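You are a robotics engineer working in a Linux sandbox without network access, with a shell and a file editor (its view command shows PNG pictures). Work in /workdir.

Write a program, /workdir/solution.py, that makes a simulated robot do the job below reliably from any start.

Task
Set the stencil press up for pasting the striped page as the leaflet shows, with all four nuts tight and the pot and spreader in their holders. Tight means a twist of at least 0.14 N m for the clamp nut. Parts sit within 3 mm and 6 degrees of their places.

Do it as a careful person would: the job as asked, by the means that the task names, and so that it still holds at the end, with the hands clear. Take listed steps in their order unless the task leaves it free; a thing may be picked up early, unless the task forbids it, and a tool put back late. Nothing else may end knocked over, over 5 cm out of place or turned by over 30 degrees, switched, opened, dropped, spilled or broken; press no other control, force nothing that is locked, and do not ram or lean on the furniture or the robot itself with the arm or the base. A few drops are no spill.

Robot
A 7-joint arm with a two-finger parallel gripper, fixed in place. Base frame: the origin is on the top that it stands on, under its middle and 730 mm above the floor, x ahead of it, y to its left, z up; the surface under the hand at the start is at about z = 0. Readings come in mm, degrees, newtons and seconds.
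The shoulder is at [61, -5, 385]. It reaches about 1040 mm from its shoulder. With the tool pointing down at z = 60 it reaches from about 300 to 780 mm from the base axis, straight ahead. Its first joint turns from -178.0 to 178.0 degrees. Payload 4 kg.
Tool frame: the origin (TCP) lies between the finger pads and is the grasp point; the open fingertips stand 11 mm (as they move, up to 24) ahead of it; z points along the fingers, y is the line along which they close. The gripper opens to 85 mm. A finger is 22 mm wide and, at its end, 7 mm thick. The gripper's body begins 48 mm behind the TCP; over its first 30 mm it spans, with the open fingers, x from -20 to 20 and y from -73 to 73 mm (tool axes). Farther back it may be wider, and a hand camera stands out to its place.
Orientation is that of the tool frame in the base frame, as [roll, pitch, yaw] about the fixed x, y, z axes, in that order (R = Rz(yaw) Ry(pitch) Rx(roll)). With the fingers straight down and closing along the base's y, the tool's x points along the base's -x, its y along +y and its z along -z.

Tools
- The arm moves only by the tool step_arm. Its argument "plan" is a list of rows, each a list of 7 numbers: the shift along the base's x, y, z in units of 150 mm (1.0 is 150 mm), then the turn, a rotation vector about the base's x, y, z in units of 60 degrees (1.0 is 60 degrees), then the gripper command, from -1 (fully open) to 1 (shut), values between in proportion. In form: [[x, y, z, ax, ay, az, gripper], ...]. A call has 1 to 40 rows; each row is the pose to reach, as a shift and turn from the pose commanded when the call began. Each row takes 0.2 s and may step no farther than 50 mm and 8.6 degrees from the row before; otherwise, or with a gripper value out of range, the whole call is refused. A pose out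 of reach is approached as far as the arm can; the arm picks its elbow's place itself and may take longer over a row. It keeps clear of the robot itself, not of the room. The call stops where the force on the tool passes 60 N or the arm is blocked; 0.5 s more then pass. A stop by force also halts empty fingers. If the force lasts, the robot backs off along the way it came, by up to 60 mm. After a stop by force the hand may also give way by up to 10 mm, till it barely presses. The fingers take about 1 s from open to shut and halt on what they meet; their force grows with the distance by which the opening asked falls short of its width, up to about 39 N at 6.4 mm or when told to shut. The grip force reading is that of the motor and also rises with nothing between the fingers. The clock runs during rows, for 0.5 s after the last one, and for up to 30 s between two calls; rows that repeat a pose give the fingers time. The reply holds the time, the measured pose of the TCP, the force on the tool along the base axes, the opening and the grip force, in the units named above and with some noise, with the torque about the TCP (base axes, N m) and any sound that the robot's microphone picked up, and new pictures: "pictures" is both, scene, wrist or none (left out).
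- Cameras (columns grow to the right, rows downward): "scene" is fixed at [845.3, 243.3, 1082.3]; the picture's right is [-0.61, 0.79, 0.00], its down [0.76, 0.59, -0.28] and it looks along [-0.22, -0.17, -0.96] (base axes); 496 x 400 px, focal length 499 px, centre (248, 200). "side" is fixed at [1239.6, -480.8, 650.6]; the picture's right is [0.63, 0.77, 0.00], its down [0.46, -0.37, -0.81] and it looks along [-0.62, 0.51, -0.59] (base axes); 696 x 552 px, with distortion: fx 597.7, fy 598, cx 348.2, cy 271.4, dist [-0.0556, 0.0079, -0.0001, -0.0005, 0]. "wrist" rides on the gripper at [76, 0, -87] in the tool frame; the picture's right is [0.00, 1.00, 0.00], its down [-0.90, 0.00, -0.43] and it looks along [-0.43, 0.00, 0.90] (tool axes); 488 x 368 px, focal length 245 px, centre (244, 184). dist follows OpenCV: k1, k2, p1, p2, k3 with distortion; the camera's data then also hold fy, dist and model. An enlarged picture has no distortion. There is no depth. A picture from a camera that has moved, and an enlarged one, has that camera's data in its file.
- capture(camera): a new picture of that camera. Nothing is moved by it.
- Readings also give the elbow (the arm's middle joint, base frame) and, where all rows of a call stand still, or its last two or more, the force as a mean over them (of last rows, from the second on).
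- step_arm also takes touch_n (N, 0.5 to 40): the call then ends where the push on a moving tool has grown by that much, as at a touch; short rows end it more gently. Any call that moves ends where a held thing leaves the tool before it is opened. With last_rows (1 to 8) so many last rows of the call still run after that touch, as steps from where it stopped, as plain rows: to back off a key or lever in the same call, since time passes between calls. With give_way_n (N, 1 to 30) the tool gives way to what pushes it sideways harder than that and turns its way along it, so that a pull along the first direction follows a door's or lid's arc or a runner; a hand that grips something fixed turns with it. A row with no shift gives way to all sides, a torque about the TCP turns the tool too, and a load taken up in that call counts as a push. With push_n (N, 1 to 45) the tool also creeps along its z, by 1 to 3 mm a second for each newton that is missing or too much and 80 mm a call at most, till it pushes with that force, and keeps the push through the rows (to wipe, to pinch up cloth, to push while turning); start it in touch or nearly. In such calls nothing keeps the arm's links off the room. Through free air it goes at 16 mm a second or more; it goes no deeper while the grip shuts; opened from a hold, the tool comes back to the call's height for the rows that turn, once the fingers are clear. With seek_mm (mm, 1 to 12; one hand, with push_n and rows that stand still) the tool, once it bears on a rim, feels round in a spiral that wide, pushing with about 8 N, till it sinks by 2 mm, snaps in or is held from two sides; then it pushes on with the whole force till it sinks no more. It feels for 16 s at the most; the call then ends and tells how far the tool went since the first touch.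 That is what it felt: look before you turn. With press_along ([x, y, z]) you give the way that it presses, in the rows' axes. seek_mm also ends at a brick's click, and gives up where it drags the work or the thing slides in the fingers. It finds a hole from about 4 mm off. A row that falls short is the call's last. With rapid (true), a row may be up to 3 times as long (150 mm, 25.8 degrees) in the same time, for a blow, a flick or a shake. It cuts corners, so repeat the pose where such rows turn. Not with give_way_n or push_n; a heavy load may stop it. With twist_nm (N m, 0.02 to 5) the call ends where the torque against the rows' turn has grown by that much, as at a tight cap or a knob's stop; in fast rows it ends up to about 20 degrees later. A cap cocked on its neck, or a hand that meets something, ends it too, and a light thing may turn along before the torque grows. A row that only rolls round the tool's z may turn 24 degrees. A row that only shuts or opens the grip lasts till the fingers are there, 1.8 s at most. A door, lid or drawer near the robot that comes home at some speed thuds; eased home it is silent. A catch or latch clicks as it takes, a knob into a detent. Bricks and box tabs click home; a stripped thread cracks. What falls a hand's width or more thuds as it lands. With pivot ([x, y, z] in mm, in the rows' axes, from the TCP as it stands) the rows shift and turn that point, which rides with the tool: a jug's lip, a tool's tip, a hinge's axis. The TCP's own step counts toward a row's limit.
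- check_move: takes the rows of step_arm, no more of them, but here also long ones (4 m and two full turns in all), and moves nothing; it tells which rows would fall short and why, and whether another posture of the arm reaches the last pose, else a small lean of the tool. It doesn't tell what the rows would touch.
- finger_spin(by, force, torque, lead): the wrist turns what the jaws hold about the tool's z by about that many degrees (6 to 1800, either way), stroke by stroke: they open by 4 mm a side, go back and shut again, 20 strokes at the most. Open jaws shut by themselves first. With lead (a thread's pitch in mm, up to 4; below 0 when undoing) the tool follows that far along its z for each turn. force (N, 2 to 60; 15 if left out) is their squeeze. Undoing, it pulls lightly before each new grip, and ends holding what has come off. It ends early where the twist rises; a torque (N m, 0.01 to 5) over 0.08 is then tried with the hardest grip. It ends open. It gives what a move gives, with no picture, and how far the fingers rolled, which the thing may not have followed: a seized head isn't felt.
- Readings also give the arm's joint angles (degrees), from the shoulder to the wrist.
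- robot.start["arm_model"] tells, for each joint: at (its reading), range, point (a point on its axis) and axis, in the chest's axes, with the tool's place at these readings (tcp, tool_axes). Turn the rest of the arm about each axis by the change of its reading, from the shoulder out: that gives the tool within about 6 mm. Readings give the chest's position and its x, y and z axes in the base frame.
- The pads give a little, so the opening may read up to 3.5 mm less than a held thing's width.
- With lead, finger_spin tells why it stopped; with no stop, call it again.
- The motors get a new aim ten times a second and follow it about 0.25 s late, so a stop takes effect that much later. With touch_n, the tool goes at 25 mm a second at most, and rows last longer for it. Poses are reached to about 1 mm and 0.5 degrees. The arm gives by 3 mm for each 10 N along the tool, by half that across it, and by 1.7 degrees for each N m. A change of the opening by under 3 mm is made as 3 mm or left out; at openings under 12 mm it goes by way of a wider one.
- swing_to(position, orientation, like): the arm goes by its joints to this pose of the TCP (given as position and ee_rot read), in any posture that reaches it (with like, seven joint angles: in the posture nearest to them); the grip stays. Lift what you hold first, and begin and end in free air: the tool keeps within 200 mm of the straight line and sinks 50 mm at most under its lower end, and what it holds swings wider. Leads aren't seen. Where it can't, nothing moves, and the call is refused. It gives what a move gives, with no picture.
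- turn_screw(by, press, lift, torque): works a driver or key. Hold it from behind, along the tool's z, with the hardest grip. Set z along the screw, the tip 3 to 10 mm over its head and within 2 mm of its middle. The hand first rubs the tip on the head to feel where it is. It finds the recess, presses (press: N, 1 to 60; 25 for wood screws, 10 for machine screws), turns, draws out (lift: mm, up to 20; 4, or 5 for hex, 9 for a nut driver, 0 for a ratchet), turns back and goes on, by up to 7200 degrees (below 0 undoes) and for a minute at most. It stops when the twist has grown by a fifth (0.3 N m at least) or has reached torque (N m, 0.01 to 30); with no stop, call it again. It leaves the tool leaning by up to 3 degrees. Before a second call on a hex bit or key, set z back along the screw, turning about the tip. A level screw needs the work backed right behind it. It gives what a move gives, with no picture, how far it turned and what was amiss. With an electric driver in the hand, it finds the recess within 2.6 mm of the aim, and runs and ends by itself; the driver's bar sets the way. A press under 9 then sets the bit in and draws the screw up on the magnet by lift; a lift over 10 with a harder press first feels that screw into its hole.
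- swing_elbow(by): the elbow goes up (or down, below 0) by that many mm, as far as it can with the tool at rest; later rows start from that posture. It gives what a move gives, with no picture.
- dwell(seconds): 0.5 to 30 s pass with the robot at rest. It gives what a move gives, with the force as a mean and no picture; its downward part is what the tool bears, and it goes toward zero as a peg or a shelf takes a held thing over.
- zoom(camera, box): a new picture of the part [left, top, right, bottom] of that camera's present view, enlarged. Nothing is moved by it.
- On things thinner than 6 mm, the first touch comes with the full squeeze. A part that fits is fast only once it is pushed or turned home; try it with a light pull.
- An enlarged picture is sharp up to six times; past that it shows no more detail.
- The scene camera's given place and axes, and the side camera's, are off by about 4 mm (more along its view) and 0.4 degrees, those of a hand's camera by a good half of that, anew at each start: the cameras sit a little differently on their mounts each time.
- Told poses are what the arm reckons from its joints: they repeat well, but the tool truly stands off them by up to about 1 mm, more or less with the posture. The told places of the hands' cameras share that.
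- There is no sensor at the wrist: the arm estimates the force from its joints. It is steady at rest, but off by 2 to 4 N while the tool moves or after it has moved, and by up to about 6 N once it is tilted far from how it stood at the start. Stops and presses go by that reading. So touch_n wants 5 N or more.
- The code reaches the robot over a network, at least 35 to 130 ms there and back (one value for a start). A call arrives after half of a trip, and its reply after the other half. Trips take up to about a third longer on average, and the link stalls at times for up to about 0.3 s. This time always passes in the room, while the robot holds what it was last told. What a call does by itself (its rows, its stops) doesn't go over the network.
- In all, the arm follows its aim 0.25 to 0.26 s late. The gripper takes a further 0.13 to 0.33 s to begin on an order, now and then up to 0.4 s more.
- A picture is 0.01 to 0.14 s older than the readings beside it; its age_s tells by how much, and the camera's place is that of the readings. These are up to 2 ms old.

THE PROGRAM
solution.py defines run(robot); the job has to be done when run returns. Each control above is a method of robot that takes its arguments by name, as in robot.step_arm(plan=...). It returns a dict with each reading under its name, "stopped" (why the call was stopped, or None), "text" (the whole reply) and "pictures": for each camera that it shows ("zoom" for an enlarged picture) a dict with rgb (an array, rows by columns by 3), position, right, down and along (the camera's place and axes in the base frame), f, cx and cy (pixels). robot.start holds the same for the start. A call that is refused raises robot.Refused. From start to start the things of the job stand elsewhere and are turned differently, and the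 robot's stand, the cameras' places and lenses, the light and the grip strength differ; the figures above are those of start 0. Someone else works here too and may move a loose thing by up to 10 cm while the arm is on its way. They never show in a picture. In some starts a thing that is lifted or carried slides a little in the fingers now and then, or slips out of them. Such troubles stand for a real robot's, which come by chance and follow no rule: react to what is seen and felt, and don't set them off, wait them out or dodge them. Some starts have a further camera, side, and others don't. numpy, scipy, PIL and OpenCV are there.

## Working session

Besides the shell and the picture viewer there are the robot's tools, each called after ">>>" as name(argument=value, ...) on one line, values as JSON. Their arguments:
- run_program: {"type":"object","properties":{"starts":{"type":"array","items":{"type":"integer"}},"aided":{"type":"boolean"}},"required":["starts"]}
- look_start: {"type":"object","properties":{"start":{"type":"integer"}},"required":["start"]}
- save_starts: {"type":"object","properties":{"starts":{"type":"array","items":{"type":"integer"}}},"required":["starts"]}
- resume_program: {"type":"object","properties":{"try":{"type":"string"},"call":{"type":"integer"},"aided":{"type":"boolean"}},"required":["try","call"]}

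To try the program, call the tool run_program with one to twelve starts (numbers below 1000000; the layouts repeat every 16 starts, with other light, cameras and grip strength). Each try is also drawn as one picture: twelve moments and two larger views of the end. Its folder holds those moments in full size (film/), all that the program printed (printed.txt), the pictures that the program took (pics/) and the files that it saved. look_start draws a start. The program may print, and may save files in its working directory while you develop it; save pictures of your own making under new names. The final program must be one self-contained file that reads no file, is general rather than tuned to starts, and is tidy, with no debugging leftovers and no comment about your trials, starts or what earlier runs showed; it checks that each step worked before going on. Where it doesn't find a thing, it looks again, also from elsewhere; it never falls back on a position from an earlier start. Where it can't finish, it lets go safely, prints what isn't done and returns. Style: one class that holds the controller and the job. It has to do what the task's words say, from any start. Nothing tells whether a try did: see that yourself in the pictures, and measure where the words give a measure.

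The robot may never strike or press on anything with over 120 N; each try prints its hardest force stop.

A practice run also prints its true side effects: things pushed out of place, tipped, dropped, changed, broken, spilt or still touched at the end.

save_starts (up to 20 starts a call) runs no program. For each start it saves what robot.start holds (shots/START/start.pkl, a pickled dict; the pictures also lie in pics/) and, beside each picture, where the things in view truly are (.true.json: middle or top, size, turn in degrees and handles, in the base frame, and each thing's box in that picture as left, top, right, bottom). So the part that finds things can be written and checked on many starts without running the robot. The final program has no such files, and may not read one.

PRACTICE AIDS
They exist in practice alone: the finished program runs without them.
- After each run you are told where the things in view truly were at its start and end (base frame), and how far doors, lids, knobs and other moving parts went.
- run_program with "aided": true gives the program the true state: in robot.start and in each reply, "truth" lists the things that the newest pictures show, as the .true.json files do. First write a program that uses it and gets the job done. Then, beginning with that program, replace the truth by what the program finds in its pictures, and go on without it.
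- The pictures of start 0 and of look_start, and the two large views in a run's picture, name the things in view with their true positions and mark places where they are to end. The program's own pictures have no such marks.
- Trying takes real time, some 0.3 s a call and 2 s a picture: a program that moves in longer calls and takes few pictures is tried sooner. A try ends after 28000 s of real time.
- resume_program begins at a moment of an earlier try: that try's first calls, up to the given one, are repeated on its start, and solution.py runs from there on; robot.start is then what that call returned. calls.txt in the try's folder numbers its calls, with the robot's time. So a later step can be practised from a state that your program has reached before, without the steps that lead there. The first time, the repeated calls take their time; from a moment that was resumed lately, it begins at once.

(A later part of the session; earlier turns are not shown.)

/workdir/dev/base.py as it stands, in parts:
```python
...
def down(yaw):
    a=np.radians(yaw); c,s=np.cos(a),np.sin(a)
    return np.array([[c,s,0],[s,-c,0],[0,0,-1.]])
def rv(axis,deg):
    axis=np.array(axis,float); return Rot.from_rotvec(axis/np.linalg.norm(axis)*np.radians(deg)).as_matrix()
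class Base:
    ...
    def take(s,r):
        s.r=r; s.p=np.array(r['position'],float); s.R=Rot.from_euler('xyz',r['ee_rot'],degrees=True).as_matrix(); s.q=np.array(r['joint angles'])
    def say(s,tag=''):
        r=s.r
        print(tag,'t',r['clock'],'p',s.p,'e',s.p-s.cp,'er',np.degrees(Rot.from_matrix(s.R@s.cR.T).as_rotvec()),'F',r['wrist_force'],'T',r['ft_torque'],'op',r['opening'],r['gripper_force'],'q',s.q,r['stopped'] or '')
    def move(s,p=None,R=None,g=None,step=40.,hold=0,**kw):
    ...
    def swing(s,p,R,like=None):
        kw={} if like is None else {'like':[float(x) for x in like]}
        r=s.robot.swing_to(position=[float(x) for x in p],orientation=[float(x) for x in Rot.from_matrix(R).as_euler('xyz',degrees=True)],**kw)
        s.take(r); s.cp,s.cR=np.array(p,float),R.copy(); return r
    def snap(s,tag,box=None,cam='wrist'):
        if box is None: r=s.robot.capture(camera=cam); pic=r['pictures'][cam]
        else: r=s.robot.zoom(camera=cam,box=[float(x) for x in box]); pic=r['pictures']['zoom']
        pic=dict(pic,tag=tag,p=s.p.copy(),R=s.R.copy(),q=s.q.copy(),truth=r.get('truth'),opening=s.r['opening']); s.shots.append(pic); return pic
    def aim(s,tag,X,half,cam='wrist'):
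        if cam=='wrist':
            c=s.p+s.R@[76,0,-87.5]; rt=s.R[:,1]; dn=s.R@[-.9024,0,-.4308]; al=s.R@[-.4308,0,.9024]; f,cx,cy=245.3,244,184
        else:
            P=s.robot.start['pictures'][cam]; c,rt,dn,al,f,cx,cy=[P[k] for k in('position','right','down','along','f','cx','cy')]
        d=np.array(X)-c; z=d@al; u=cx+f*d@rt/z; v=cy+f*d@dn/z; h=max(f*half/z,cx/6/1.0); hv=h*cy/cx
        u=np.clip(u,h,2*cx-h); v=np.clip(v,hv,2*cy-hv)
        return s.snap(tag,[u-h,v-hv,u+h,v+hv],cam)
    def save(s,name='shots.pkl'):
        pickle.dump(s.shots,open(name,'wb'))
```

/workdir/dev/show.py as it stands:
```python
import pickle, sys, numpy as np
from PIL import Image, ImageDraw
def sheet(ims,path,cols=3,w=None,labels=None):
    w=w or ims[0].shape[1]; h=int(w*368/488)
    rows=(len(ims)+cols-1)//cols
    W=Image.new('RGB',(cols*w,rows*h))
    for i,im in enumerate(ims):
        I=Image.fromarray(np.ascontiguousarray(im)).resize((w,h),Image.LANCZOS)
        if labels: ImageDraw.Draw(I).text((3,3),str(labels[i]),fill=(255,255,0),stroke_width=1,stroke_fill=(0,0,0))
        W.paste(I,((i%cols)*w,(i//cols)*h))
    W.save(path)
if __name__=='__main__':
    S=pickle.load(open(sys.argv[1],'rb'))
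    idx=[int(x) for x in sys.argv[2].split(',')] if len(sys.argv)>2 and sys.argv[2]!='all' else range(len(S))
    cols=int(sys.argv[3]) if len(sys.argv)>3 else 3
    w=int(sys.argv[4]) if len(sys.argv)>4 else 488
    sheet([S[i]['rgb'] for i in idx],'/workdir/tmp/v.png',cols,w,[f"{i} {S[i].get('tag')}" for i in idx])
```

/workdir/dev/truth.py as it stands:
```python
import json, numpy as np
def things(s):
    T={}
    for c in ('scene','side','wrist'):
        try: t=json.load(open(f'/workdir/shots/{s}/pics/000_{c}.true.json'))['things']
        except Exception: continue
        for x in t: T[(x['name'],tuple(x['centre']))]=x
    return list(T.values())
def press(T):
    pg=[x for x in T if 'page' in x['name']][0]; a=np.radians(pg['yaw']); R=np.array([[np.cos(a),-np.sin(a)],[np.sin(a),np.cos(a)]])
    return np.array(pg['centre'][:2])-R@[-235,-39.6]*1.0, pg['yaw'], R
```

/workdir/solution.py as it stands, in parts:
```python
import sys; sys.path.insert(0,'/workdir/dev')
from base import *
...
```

View /workdir/tmp/v.png

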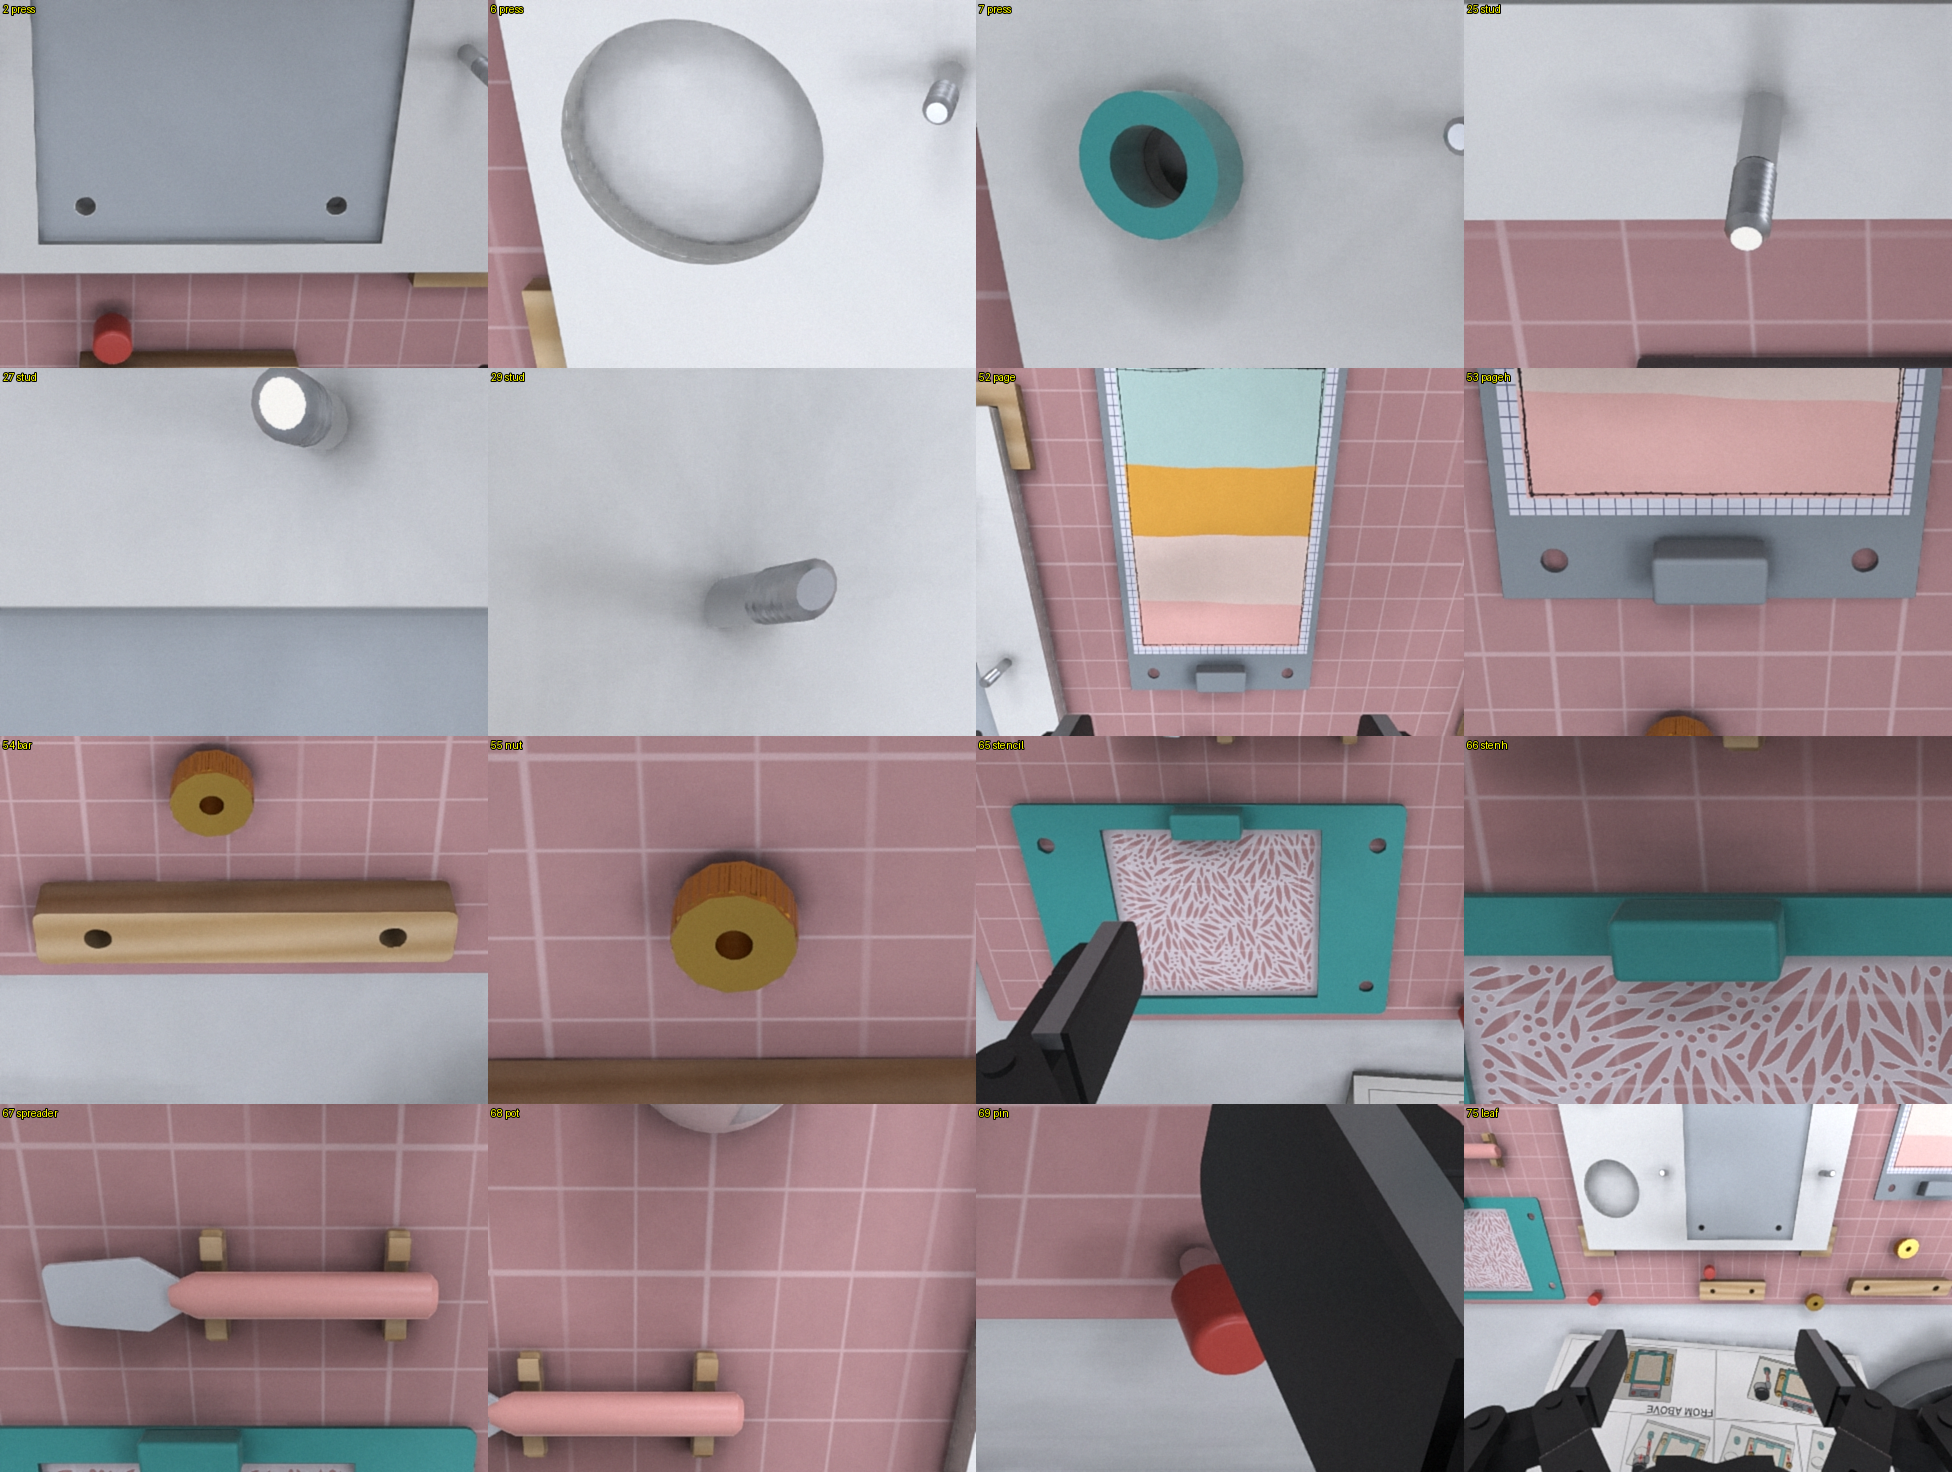

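```bash
cd /workdir; cat > dev/geo.py <<'EOF'
import sys; sys.path.insert(0,'/workdir/dev')
from base import *
import cv2
from scipy.optimize import least_squares
def T4(R=np.eye(3),p=(0,0,0)):
    T=np.eye(4); T[:3,:3]=R; T[:3,3]=p; return T
def exp6(x): return T4(Rot.from_rotvec(np.radians(x[3:6])).as_matrix(),x[:3])
def camT(s):
    M=np.array([s['right'],s['down'],s['along']]).T; U,_,V=np.linalg.svd(M); return T4(U@V,s['position'])
def proj(s,C,P):
    d=(P-C[:3,3])@C[:3,:3]; return np.stack([s['cx']+s['f']*d[...,0]/d[...,2]-.5,s['cy']+s['f']*d[...,1]/d[...,2]-.5],-1)
def ortho(s,C,F,z,x0,x1,y0,y1,res):
    X,Y=np.meshgrid(np.arange(x0,x1,res),np.arange(y1,y0,-res))
    P=np.stack([X,Y,X*0+z],-1)@F[:3,:3].T+F[:3,3]
    uv=proj(s,C,P).astype(np.float32)
    return cv2.remap(s['rgb'],uv[...,0],uv[...,1],cv2.INTER_LINEAR)
def grid(im,x0,x1,y0,y1,res,step=10):
    im=im.copy()
    for x in range(int(np.ceil(x0/step))*step,int(x1),step):
        u=int(round((x-x0)/res)); cv2.line(im,(u,0),(u,8),(255,255,0),1); 
        if x%(2*step)==0: cv2.putText(im,str(x),(u-10,20),0,.35,(255,255,0),1)
        for y in range(int(np.ceil(y0/step))*step,int(y1),step):
            v=int(round((y1-y)/res)); cv2.circle(im,(u,v),0,(0,0,255),-1)
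    for y in range(int(np.ceil(y0/step))*step,int(y1),step):
        v=int(round((y1-y)/res)); cv2.line(im,(0,v),(8,v),(255,255,0),1)
        if y%(2*step)==0: cv2.putText(im,str(y),(10,v+4),0,.35,(255,255,0),1)
    return im
EOF
cat > tmp/g1.py <<'EOF'
import sys; sys.path.insert(0,'/workdir/dev')
from geo import *
from PIL import Image
S=pickle.load(open('runs/006_start2/shots.pkl','rb'))
F=T4(rv([0,0,1],45),[533.6,-10.6,0])
def o(i,z,b,res): return grid(ortho(S[i],camT(S[i]),F,z,*b,res),*b,res)
A=o(0,21,(-150,150,-115,175),.35)
B=o(52,11,(-300,-170,-135,60),.3); C=o(65,11,(170,365,-15,180),.3)
W=Image.new('RGB',(860+440+650,830)); W.paste(Image.fromarray(A),(0,0)); W.paste(Image.fromarray(B),(860,0)); W.paste(Image.fromarray(C),(1300,0))
W.paste(Image.fromarray(o(67,21,(190,315,-12,25),.2)),(860,650))
W.save('tmp/v.png')
EOF
python3 tmp/g1.py
```

```text
(no output)
```

View /workdir/tmp/v.png

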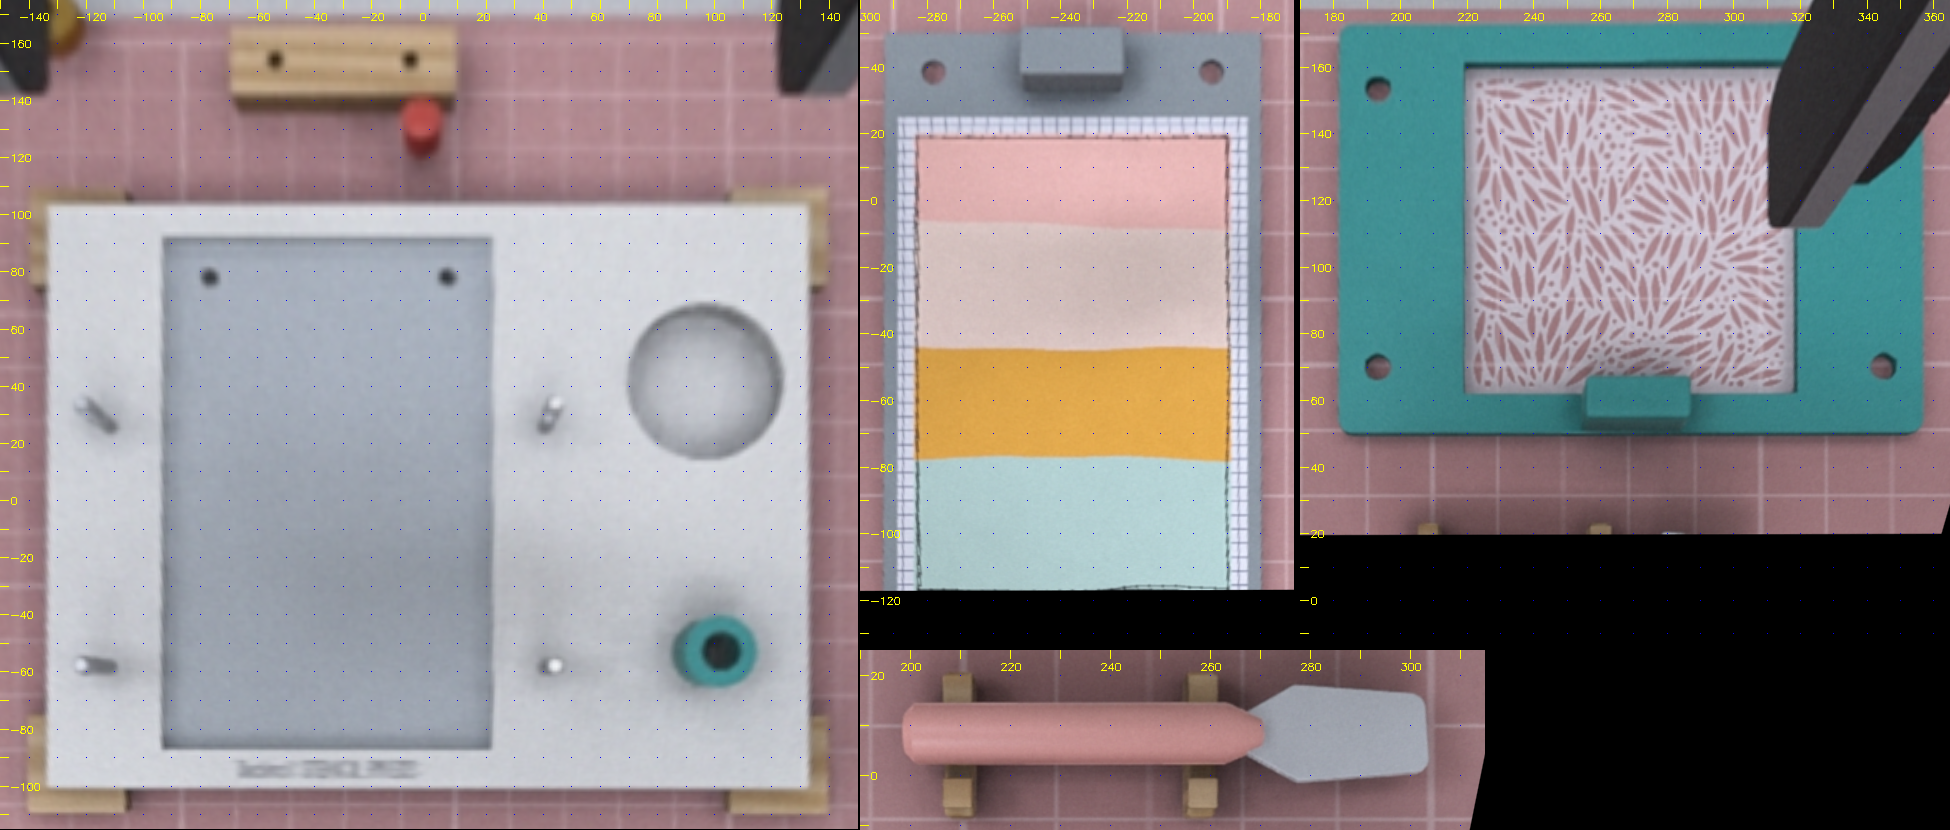

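```bash
cd /workdir; cat > tmp/g2.py <<'EOF'
import sys; sys.path.insert(0,'/workdir/dev')
from geo import *
from show import sheet
S=pickle.load(open('runs/006_start2/shots.pkl','rb'))
F0=T4(rv([0,0,1],45),[533.6,-10.6,0])
# primitives: name: (kind, params, tags)
PR=dict(
 outer=('r',[-133,133,-102,102,21],'press near'),
 recess=('r',[-93,23,-89,90.5,21],'press near stud'),
 h1=('c',[-77,77,18,3.3],'press stud'),h2=('c',[7,77,18,3.3],'press stud'),
 well=('c',[97,40,21,27],'press'),
 so=('c',[97,-55,39,12],'press stud'),si=('c',[97,-55,39,6.5],'press stud'),
 s1=('c',[-111,25,47,2],'press stud'),s2=('c',[41,25,47,2],'press stud'),s3=('c',[-111,-59,47,2],'press stud'),s4=('c',[41,-59,47,2],'press stud'),
 page=('r',[-292,-178,-129,49,11],'page pageh'),paper=('r',[-288.5,-183,-124,24,11],'page pageh'),
 ph1=('c',[-277,37,11,3.5],'page pageh'),ph2=('c',[-193,37,11,3.5],'page pageh'),phan=('r',[-250,-220,31,43,23],'pageh'),
 sten=('r',[181,357,48,172,11],'stencil stenh'),win=('r',[219,319,60,160,11],'stencil'),shan=('r',[253,285,49,59,23],'stencil stenh'),
 t1=('c',[193,68,11,3.75],'stencil'),t2=('c',[345,68,11,3.75],'stencil'),t3=('c',[193,152,11,3.75],'stencil'),t4=('c',[345,152,11,3.75],'stencil'),
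 nut=('c',[-225.5,100.5,20,11],'nut'),nuth=('c',[-225.5,100.5,20,3.3],'nut'),
 bar=('r',[-295,-175,139,159,20],'bar'),b1=('c',[-277,149,20,3.7],'bar'),b2=('c',[-193,149,20,3.7],'bar'),
 pot=('c',[210.5,-88,52,26],'pot'),
)
names=list(PR); off=np.cumsum([0]+[len(PR[n][1]) for n in names])
def pts(kind,p):
    if kind=='c':
        a=np.linspace(0,2*np.pi,24,endpoint=False); c,s=np.cos(a),np.sin(a)
        return np.stack([p[0]+p[3]*c,p[1]+p[3]*s,0*a+p[2]],1),np.stack([-s,c,0*a],1)
    t=np.linspace(.1,.9,20); x=p[0]+t*(p[1]-p[0]); y=p[2]+t*(p[3]-p[2]); o=np.ones(20)
    P=np.concatenate([np.stack([x,o*p[2],o*p[4]],1),np.stack([x,o*p[3],o*p[4]],1),np.stack([o*p[0],y,o*p[4]],1),np.stack([o*p[1],y,o*p[4]],1)])
    return P,np.repeat([[1,0,0],[1,0,0],[0,1,0],[0,1,0]],20,0)
poses=sorted({tuple(s['p']) for s in S}); 
for s in S: s['k']=poses.index(tuple(s['p'])); s['C']=camT(s); s['im']=cv2.GaussianBlur(s['rgb'].astype(np.float32),(0,0),.8)
x0=np.concatenate([np.zeros(9),np.concatenate([PR[n][1] for n in names]),np.zeros(3*len(poses))]); NP=9+off[-1]
def cam(x,s):
    C=s['C']@exp6(x[:6]); C[:3,3]+=x[NP+3*s['k']:NP+3*s['k']+3]; return np.linalg.inv(F0@exp6([x[6],x[7],0,0,0,x[8]]))@C
def match(x,rng):
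    M=[]
    for s in S:
        C=cam(x,s)
        for j,n in enumerate(names):
            if s['tag'] not in PR[n][2].split(): continue
            P,T=pts(PR[n][0],x[9+off[j]:9+off[j+1]]); uv=proj(s,C,P); t=proj(s,C,P+.01*T)-uv; t/=np.linalg.norm(t,axis=1)[:,None]; nr=t[:,::-1]*[1,-1]
            sc=s['f']/np.mean(((P-C[:3,3])@C[:3,2])); r=max(2.5,rng*sc); d=np.arange(-r,r+.01,.5)
            if PR[n][0]=='c' and PR[n][1][3]*sc<4: continue
            G=(uv[:,None]+d[None,:,None]*nr[:,None]).astype(np.float32)
            ok=(G[...,0].min(1)>2)&(G[...,0].max(1)<485)&(G[...,1].min(1)>2)&(G[...,1].max(1)<365)
            if ok.sum()<4: continue
            V=cv2.remap(s['im'],G[...,0],G[...,1],cv2.INTER_CUBIC); g=np.linalg.norm(V[:,2:]-V[:,:-2],axis=2); k=np.clip(g.argmax(1),1,g.shape[1]-2); i=np.arange(len(k))
            a,b,c=g[i,k-1],g[i,k],g[i,k+1]; ok&=(b>5)&(b>a)&(b>=c); dd=d[k+1]+.5*.5*(a-c)/np.minimum(a-2*b+c,-1e-6)
            M.append((s,j,ok,(uv+dd[:,None]*nr)[ok],nr[ok],sc))
    return M
def res(x,M,sp):
    out=[]; Cs={}
    for s,j,ok,q,nr,sc in M:
        if id(s) not in Cs: Cs[id(s)]=cam(x,s)
        P,_=pts(PR[names[j]][0],x[9+off[j]:9+off[j+1]]); out.append(((proj(s,Cs[id(s)],P[ok])-q)*nr).sum(1))
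    return np.concatenate(out+[(x[9:NP]-x0[9:NP])*sp,(x[9:14]-x0[9:14])*50,x[NP:]*3,x[:3]*.3])
x=x0.copy(); x[:3]=[0,0,0]
for rng,sp in ((3.5,10),(2.5,5),(1.5,1),(1,.3),(.7,.2),(.5,.2)):
    M=match(x,rng)
    for it in range(3):
        r=res(x,M,sp); J=np.stack([(res(x+1e-3*e,M,sp)-r)/1e-3 for e in np.eye(len(x))],1) if it==0 else J
        n=sum(m[2].sum() for m in M); w=np.ones(len(r)); w[:n]=1/(1+(r[:n]/(rng*1.0))**2)
        x=x-np.linalg.solve(J.T@(J*w[:,None])+1e-6*np.eye(len(x)),J.T@(w*r))
    print(rng,n,np.median(abs(r[:n])),x[:9])
for j,n in enumerate(names): print(n,x[9+off[j]:9+off[j+1]])
for k,p in enumerate(poses): print(np.array(p),x[NP+3*k:NP+3*k+3])
EOF
time python3 tmp/g2.py
```

```text
3.5 5878 0.4482730076101187 [-2.   -1.39 -1.18 -0.03  0.17 -0.03  0.58  0.09  0.04]
2.5 6175 0.22936302908977338 [-2.25 -2.08 -0.97 -0.13  0.2  -0.03  0.74 -0.06  0.05]
1.5 6200 0.18991592310934186 [-2.26 -2.32 -0.63 -0.16  0.2  -0.    0.66 -0.17  0.04]
1 6147 0.16728086671573533 [-2.18 -2.43 -0.6  -0.15  0.18  0.01  0.64 -0.24  0.02]
0.7 6149 0.15931444170956482 [-2.16 -2.45 -0.6  -0.15  0.18  0.01  0.65 -0.25  0.02]
0.5 6147 0.15549938440655114 [-2.15 -2.44 -0.6  -0.15  0.18  0.    0.65 -0.25  0.02]
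outer [-133.  133. -102.  102.   21.]
recess [-93.06  22.9  -89.02  90.99  20.91]
h1 [-77.07  78.05  17.9    3.43]
h2 [ 6.91 78.03 18.    3.43]
well [96.98 40.05 20.98 27.63]
so [ 96.96 -54.96  37.35  12.  ]
si [ 96.96 -54.97  37.41   6.7 ]
s1 [-111.15   24.11   46.04    2.04]
s2 [40.92 24.06 46.22  2.03]
s3 [-111.07  -59.98   46.29    2.01]
s4 [ 40.93 -59.96  44.87   3.01]
page [-292.26 -178.76 -129.85   49.36    9.75]
paper [-288.09 -182.89 -124.55   23.7    10.11]
ph1 [-277.46   37.67    9.51    3.7 ]
ph2 [-193.47   37.67    9.5     3.73]
phan [-250.11 -220.8    31.01   44.25   20.58]
sten [182.27 357.66  48.67 172.04  10.45]
win [220.36 319.61  60.87 159.83   8.96]
shan [255.46 284.85  48.64  60.46  21.87]
t1 [194.07  68.48  10.73   3.93]
t2 [345.94  68.63  10.48   3.9 ]
t3 [194.04 152.15  10.65   3.85]
t4 [346.07 152.62  10.22   3.75]
nut [-226.52  100.87   18.83   10.76]
nuth [-226.51  100.84   18.9     3.28]
bar [-295.44 -175.65  139.89  159.77   18.67]
b1 [-277.53  149.85   18.76    3.89]
b2 [-193.46  149.86   18.71    3.88]
pot [209.91 -87.06  51.44  25.54]
[ 366.8 -177.1  130.3] [-0.04 -0.11 -0.08]
[ 367.  -176.5  130.3] [0.04 0.07 0.17]
[ 367.2 -176.5  130.2] [ 0.04  0.05 -0.03]
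[462.7  59.7 199.9] [0. 0. 0.]
[462.7  60.1 260.1] [0. 0. 0.]
[501.3 -42.   99.8] [-0.17  0.18  0.01]
[501.7 -42.1 100.3] [ 0.14 -0.02  0.18]
[501.8 -41.8 100. ] [ 0.27  0.17 -0.02]
[525.9  -3.4 229.5] [-0.02 -0.13  0.02]
[526.5 -17.5 230.1] [-0.14 -0.09 -0.03]
[540.8 -18.1 229.9] [-0.1  -0.06 -0.26]
[660.  187.3 119.3] [ 0.03 -0.09 -0.06]
[660.6 187.6 119.8] [-0.08 -0.06 -0.06]
[661.  187.1 119.6] [0.04 0.1  0.15]
real	0m11.130s
user	0m11.819s
sys	0m0.307s
```

```bash
cd /workdir
cat > solution.py <<'EOF'
import sys; sys.path.insert(0,'/workdir/dev')
from base import *
def run(robot):
    b=Base(robot)
    C=np.array([533.6,-10.6,0]); Q=rv([0,0,1],45)
    W=lambda x,y,z: C+Q@[x,y,z]
    b.move([450,0,330])
    b.swing(W(0,0,200),down(0),[0,30,0,90,0,60,0])
    def at(x,y,z,yaw,lean=0):
        b.move(W(x,y,z),down(yaw+45)@rv([0,1,0],lean),hold=1); b.say()
    for yaw in (-90,0,90):
        at(0,0,200,yaw); b.snap('press'); b.aim('press',W(0,0,21),130)
    at(90,140,110,180-45,-30); b.aim('pin',W(138,163,18),20)
    at(130,120,90,90,-25); b.aim('pin',W(138,163,18),20)
    at(130,120,120,0,0); b.aim('pin',W(138,163,18),20)
    at(110,150,90,-150,-30); b.aim('pin',W(138,163,18),20)
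    at(170,-70,120,-150,-30); b.aim('pot',W(210,-89,30),50); b.aim('spr',W(251,6,21),65)
    at(200,-20,120,-100,0); b.aim('pot',W(210,-89,30),50); b.aim('spr',W(251,6,21),65)
    at(220,-20,110,-90,-25); b.aim('spr',W(251,6,21),65)
    at(97,20,130,-90,-10); b.aim('well',W(97,40,20),45);b.aim('rack',W(-30,150,15),60)
    at(-20,50,200,-90,-30); b.snap('leaf'); b.snap('leaf',[0,60,244,244]); b.snap('leaf',[244,60,488,244]); b.snap('leaf',[122,60,366,244])
    at(-20,100,300,-90,-15); b.snap('leaf');  b.snap('leaf',[0,60,244,244]); b.snap('leaf',[244,60,488,244]); b.snap('leaf',[122,60,366,244])
    at(-150,60,300,-45,-20); b.snap('stand')
    at(-230,0,300,-70,-20); b.snap('stand')
    at(200,0,300,-130,-30); b.snap('wall')
    # finger tip height by touch on the bare board
    for op in (0,22,60,85):
        g=1-2*op/85
        at(-330,-60,50,0); b.move(g=g); b.move(W(-330,-60,37)); b.say(op)
        r=b.move(W(-330,-60,15),step=.7,touch_n=6); b.say('touch')
        r=robot.dwell(seconds=1); b.take(r); b.say('dwell'); b.aim('tip',b.p+[0,0,-10],40); b.cp=b.p.copy()
        b.move(b.p+[0,0,20])
    print(r['text'])
    b.save()
EOF
```

```text
(no output)
```

>>> run_program(starts=[2])

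```text
start 2: the program ran to its end; ended at 95 s after 74 calls; force stops 0; side effects: none; picture: runs/007_start2/film.png
truly, at the start (base frame, mm): mounted striped page middle [395.0, -204.0, 15.0], turned 45.0 degrees; framed leaf stencil middle [647.0, 258.0, 16.0], turned 45.0 degrees; red register pin middle [515.0, 203.0, 19.0], turned -110.0 degrees; clamp bar middle [191.0, -246.0, 10.0], turned 45.0 degrees; red register pin middle [442.0, 78.0, 19.0], turned 137.0 degrees; clamp bar middle [262.0, -71.0, 14.0], turned 135.0 degrees; sealed paste pot middle [745.0, 76.0, 30.0], turned -21.0 degrees; pink paste spreader middle [708.0, 172.0, 21.0], turned 135.0 degrees; clamp nut middle [303.0, -99.0, 14.0], turned -113.0 degrees; clamp nut middle [306.0, -325.0, 14.0], turned 86.0 degrees; clamp nut middle [317.0, 16.0, 14.0], turned 151.0 degrees; clamp nut middle [198.0, -168.0, 14.0], turned -22.0 degrees; press leaflet middle [288.0, 229.0, 133.0], turned 40.0 degrees; pink project board middle [520.0, 4.0, 10.0], turned 45.0 degrees; stencil press middle [534.0, -11.0, 28.0], turned 45.0 degrees
truly, at the end (base frame, mm): mounted striped page middle [395.0, -204.0, 15.0], turned 45.0 degrees; framed leaf stencil middle [647.0, 258.0, 16.0], turned 45.0 degrees; red register pin middle [515.0, 203.0, 19.0], turned -110.0 degrees; clamp bar middle [191.0, -246.0, 10.0], turned 45.0 degrees; red register pin middle [442.0, 78.0, 19.0], turned 137.0 degrees; clamp bar middle [262.0, -71.0, 14.0], turned 135.0 degrees; sealed paste pot middle [745.0, 76.0, 30.0], turned -21.0 degrees; pink paste spreader middle [708.0, 172.0, 21.0], turned 135.0 degrees; clamp nut middle [303.0, -99.0, 14.0], turned -113.0 degrees; clamp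 nut middle [306.0, -325.0, 14.0], turned 86.0 degrees; clamp nut middle [317.0, 16.0, 14.0], turned 151.0 degrees; clamp nut middle [198.0, -168.0, 14.0], turned -22.0 degrees; shut purple tin middle [85.0, -269.0, 11.0], turned 57.0 degrees; stencil press middle [534.0, -11.0, 28.0], turned 45.0 degrees; pink project board middle [520.0, 4.0, 10.0], turned 45.0 degrees; shut orange tin middle [0.0, -272.0, 11.0], turned 25.0 degrees
[0.6, 1.2, 0.2] T [-0.11, 0.17, 0.06] op 21.9 0.0 q [-58.5  53.7 -18.6 114.5  49.4  19.9  44.7] stopped in row 11: the force on the tool changed by as much as was asked; the commanded pose now lies on the row's line, as far along as the tool got
dwell t 72.7 p [ 342.9 -286.9   32. ] e [ 0.  -0.1  0. ] er [-0.07 -0.07  0.1 ] F [0.8, 1.0, -0.1] T [-0.1, 0.19, 0.06] op 21.9 0.1 q [-58.5  53.7 -18.6 114.5  49.4  19.9  44.6] 
 t 74.5 p [ 343.  -286.2   49.8] e [ 0.32  0.17 -0.2 ] er [-0.07  0.07  0.1 ] F [-0.1, 0.5, 0.1] T [-0.15, -0.05, 0.06] op 21.9 0.0 q [-60.   51.6 -21.1 114.8  47.7  22.5  46.2] 
60 t 76.5 p [ 343.  -286.2   37.1] e [0.32 0.17 0.1 ] er [ 0.35 -0.07  0.  ] F [-0.8, 1.0, 0.7] T [-0.23, -0.18, 0.22] op 59.9 0.0 q [-59.7  53.3 -20.1 114.3  48.4  21.1  46. ] 
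touch t 81.2 p [ 342.9 -286.5   27.1] e [0. 0. 0.] er [0. 0. 0.] F [0.0, 0.0, 1.0] T [-0.17, 0.04, 0.04] op 59.9 0.0 q [-58.4  54.3 -18.1 114.4  49.4  19.1  44.8] stopped in row 20: the force on the tool changed by as much as was asked; the commanded pose now lies on the row's line, as far along as the tool got
dwell t 82.7 p [ 343.3 -286.6   27.1] e [ 0.4 -0.1  0. ] er [ 0.07 -0.07  0.  ] F [0.8, -0.5, 0.3] T [-0.15, 0.06, 0.05] op 59.9 0.0 q [-58.4  54.4 -18.1 114.3  49.4  19.1  44.8] 
 t 84.5 p [ 342.1 -285.4   49.9] e [-0.58  0.97 -0.1 ] er [ 0.21 -0.21  0.  ] F [0.5, -0.6, -0.6] T [0.09, 0.15, 0.07] op 59.9 0.1 q [-60.5  51.6 -21.3 114.9  47.4  22.3  46.8] 
85 t 86.5 p [ 342.5 -285.5   36.5] e [-0.18  0.87 -0.5 ] er [ 0.21 -0.21  0.  ] F [0.6, 0.2, 0.1] T [0.0, 0.13, 0.09] op 84.8 0.1 q [-59.2  53.2 -19.3 114.7  48.5  20.3  45.7] 
touch t 93.1 p [ 342.6 -286.1   19.1] e [0. 0. 0.] er [0. 0. 0.] F [-0.1, 0.4, 1.1] T [-0.17, 0.07, 0.0] op 85.3 0.1 q [-57.4  55.2 -16.7 114.4  49.9  17.6  44.2] stopped in row 30: the force on the tool changed by as much as was asked; the commanded pose now lies on the row's line, as far along as the tool got
dwell t 94.7 p [ 342.9 -286.5   19.1] e [ 0.3 -0.4  0. ] er [0. 0. 0.] F [0.3, -0.6, 0.9] T [-0.07, 0.11, 0.07] op 85.3 0.5 q [-57.5  55.2 -16.8 114.3  49.9  17.7  44.3] 
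clock: 94.7
position: [342.9, -286.5, 19.1]
ee_rot: [179.9, -0.3, 45.0]
wrist_force: [0.3, -0.6, 0.9]
mean force: [-0.14, 0.29, 1.03]
ft_torque: [-0.07, 0.11, 0.07]
opening: 85.3
gripper_force: 0.5
joint angles: [-57.5, 55.2, -16.8, 114.3, 49.9, 17.7, 44.3]
elbow: [240.0, -294.0, 625.9]
chest position: [0.1, 0.0, 384.7]
chest axes: [[1.0, 0.0, 0.0], [0.0, 1.0, 0.0], [0.0, 0.0, 1.0]]
```

```bash
cd /workdir; grep -E "^touch" runs/007_start2/printed.txt | cut -c1-140; python3 - <<'EOF'
import sys; sys.path.insert(0,'dev')
from geo import *
S=pickle.load(open('runs/007_start2/shots.pkl','rb'))
print([(i,s['tag']) for i,s in enumerate(S)])
NOM=T4(np.array([[0,1,0],[-.9024,0,-.4308],[-.4308,0,.9024]]).T,[76,0,-87.5])
A=[];B=[]
for s in S+pickle.load(open('runs/006_start2/shots.pkl','rb')):
    C=camT(s); R=s['R']; A.append(np.hstack([R,np.eye(3)])); B.append(s['position']-s['p'])
x,res,_,_=np.linalg.lstsq(np.vstack(A),np.concatenate(B)); print(x, np.std(np.vstack(A)@x-np.concatenate(B)))
np.set_printoptions(precision=4)
print(Rot.from_matrix([s['R'].T@camT(s)[:3,:3] for s in S]).mean().as_matrix())
EOF
python3 dev/show.py runs/007_start2/shots.pkl 6,7,8,9,10,11,12,14,15,16,17,21,25,26,27,29 4 488
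```

```text
touch t 63.2 p [ 342.1 -286.3   32.2] e [0. 0. 0.] er [0. 0. 0.] F [-1.0, 0.8, 0.6] T [-0.22, 0.04, 0.19] op 0.0 17.9 q [-58.5  53.7 -18.6 1
touch t 71.2 p [ 342.9 -286.8   32. ] e [0. 0. 0.] er [0. 0. 0.] F [0.6, 1.2, 0.2] T [-0.11, 0.17, 0.06] op 21.9 0.0 q [-58.5  53.7 -18.6 11
touch t 81.2 p [ 342.9 -286.5   27.1] e [0. 0. 0.] er [0. 0. 0.] F [0.0, 0.0, 1.0] T [-0.17, 0.04, 0.04] op 59.9 0.0 q [-58.4  54.3 -18.1 11
touch t 93.1 p [ 342.6 -286.1   19.1] e [0. 0. 0.] er [0. 0. 0.] F [-0.1, 0.4, 1.1] T [-0.17, 0.07, 0.0] op 85.3 0.1 q [-57.4  55.2 -16.7 11
[(0, 'press'), (1, 'press'), (2, 'press'), (3, 'press'), (4, 'press'), (5, 'press'), (6, 'pin'), (7, 'pin'), (8, 'pin'), (9, 'pin'), (10, 'pot'), (11, 'spr'), (12, 'pot'), (13, 'spr'), (14, 'spr'), (15, 'well'), (16, 'rack'), (17, 'leaf'), (18, 'leaf'), (19, 'leaf'), (20, 'leaf'), (21, 'leaf'), (22, 'leaf'), (23, 'leaf'), (24, 'leaf'), (25, 'stand'), (26, 'stand'), (27, 'wall'), (28, 'tip'), (29, 'tip'), (30, 'tip'), (31, 'tip')]
[ 75.66   0.05 -86.98  -0.56  -0.25   0.46] 0.17164387261990696
[[ 0.0007 -0.9028 -0.4301]
 [ 1.      0.0005  0.0005]
 [-0.0002 -0.4301  0.9028]]
```

View /workdir/tmp/v.png

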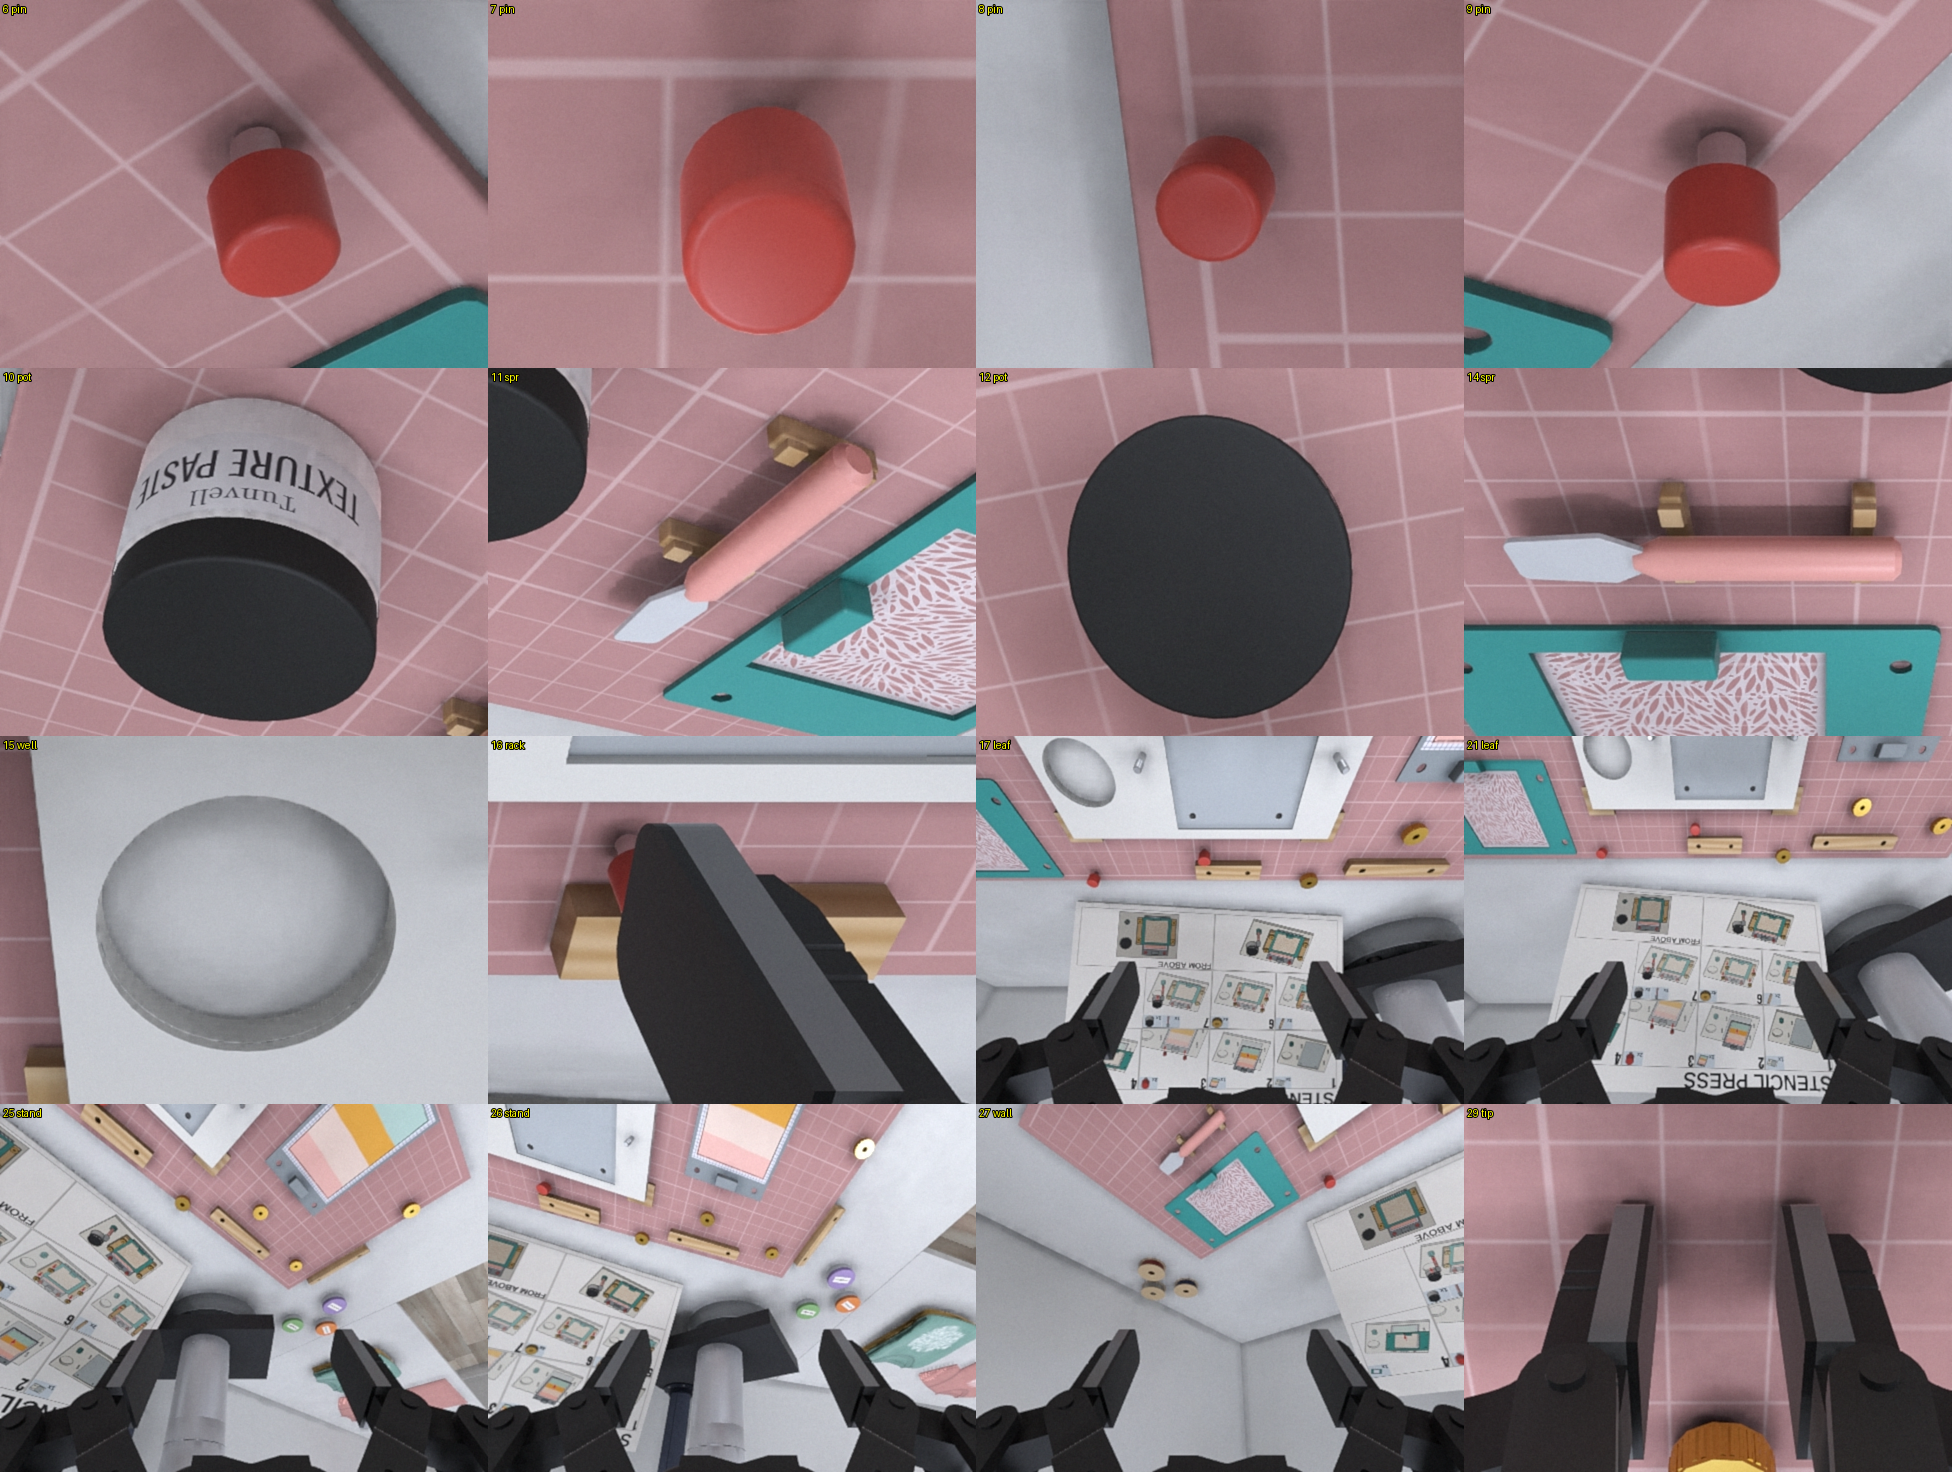

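```bash
cd /workdir; cat > tmp/g3.py <<'EOF'
import sys; sys.path.insert(0,'/workdir/dev')
from geo import *
from PIL import Image
S=pickle.load(open('runs/007_start2/shots.pkl','rb'))
X=exp6([-2.15,-2.44,-0.6,-0.15,0.18,0]); 
F=T4(rv([0,0,1],45),[533.6,-10.6,-.9])@exp6([.65,-.25,0,0,0,0.02])
C=lambda i: camT(S[i])@X
def o(i,F,z,b,res,step=10): return grid(ortho(S[i],C(i),F,z,*b,res),*b,res,step)
W=Image.new('RGB',(1900,1250))
L=T4(rv([0,0,1],40),[288,229,0])@T4(np.eye(3),[0,-96.5,0])
for tilt in (60,62,64):
    Lf=L@T4(rv([1,0,0],tilt))
    A=o(21,Lf,3,(-230,230,-20,320),.75,20)
    W.paste(Image.fromarray(A),((tilt-60)//2*620,0))
W.paste(Image.fromarray(o(26,np.eye(4),100,(-150,250,-250,350),1,25)),(0,470))
W.paste(Image.fromarray(o(25,np.eye(4),100,(-150,250,-250,350),1,25)),(400,470))
W.paste(Image.fromarray(o(27,F,0,(200,800,-100,650),1.2,25)),(800,470))
W.paste(Image.fromarray(o(26,F,0,(-750,-250,-250,450),1.1,25)),(1320,470))
W.save('tmp/v.png')
def tri(obs):
    A=np.zeros((3,3)); b=np.zeros(3)
    for i,u,v in obs:
        c=C(i); d=c[:3,:3]@[(u-S[i]['cx'])/S[i]['f'],(v-S[i]['cy'])/S[i]['f'],1]; d/=np.linalg.norm(d); M=np.eye(3)-np.outer(d,d); A+=M; b+=M@c[:3,3]
    return np.linalg.solve(A,b)
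for n,obs in dict(lf1=[(17,101,165),(21,116,148)],lf2=[(17,366,179),(21,356,165)]).items(): print(n,np.linalg.inv(L)@[*tri(obs),1])
EOF
python3 tmp/g3.py
```

```text
lf1 [213.89   4.11  -0.57   1.  ]
lf2 [-212.36    3.19    0.14    1.  ]
```

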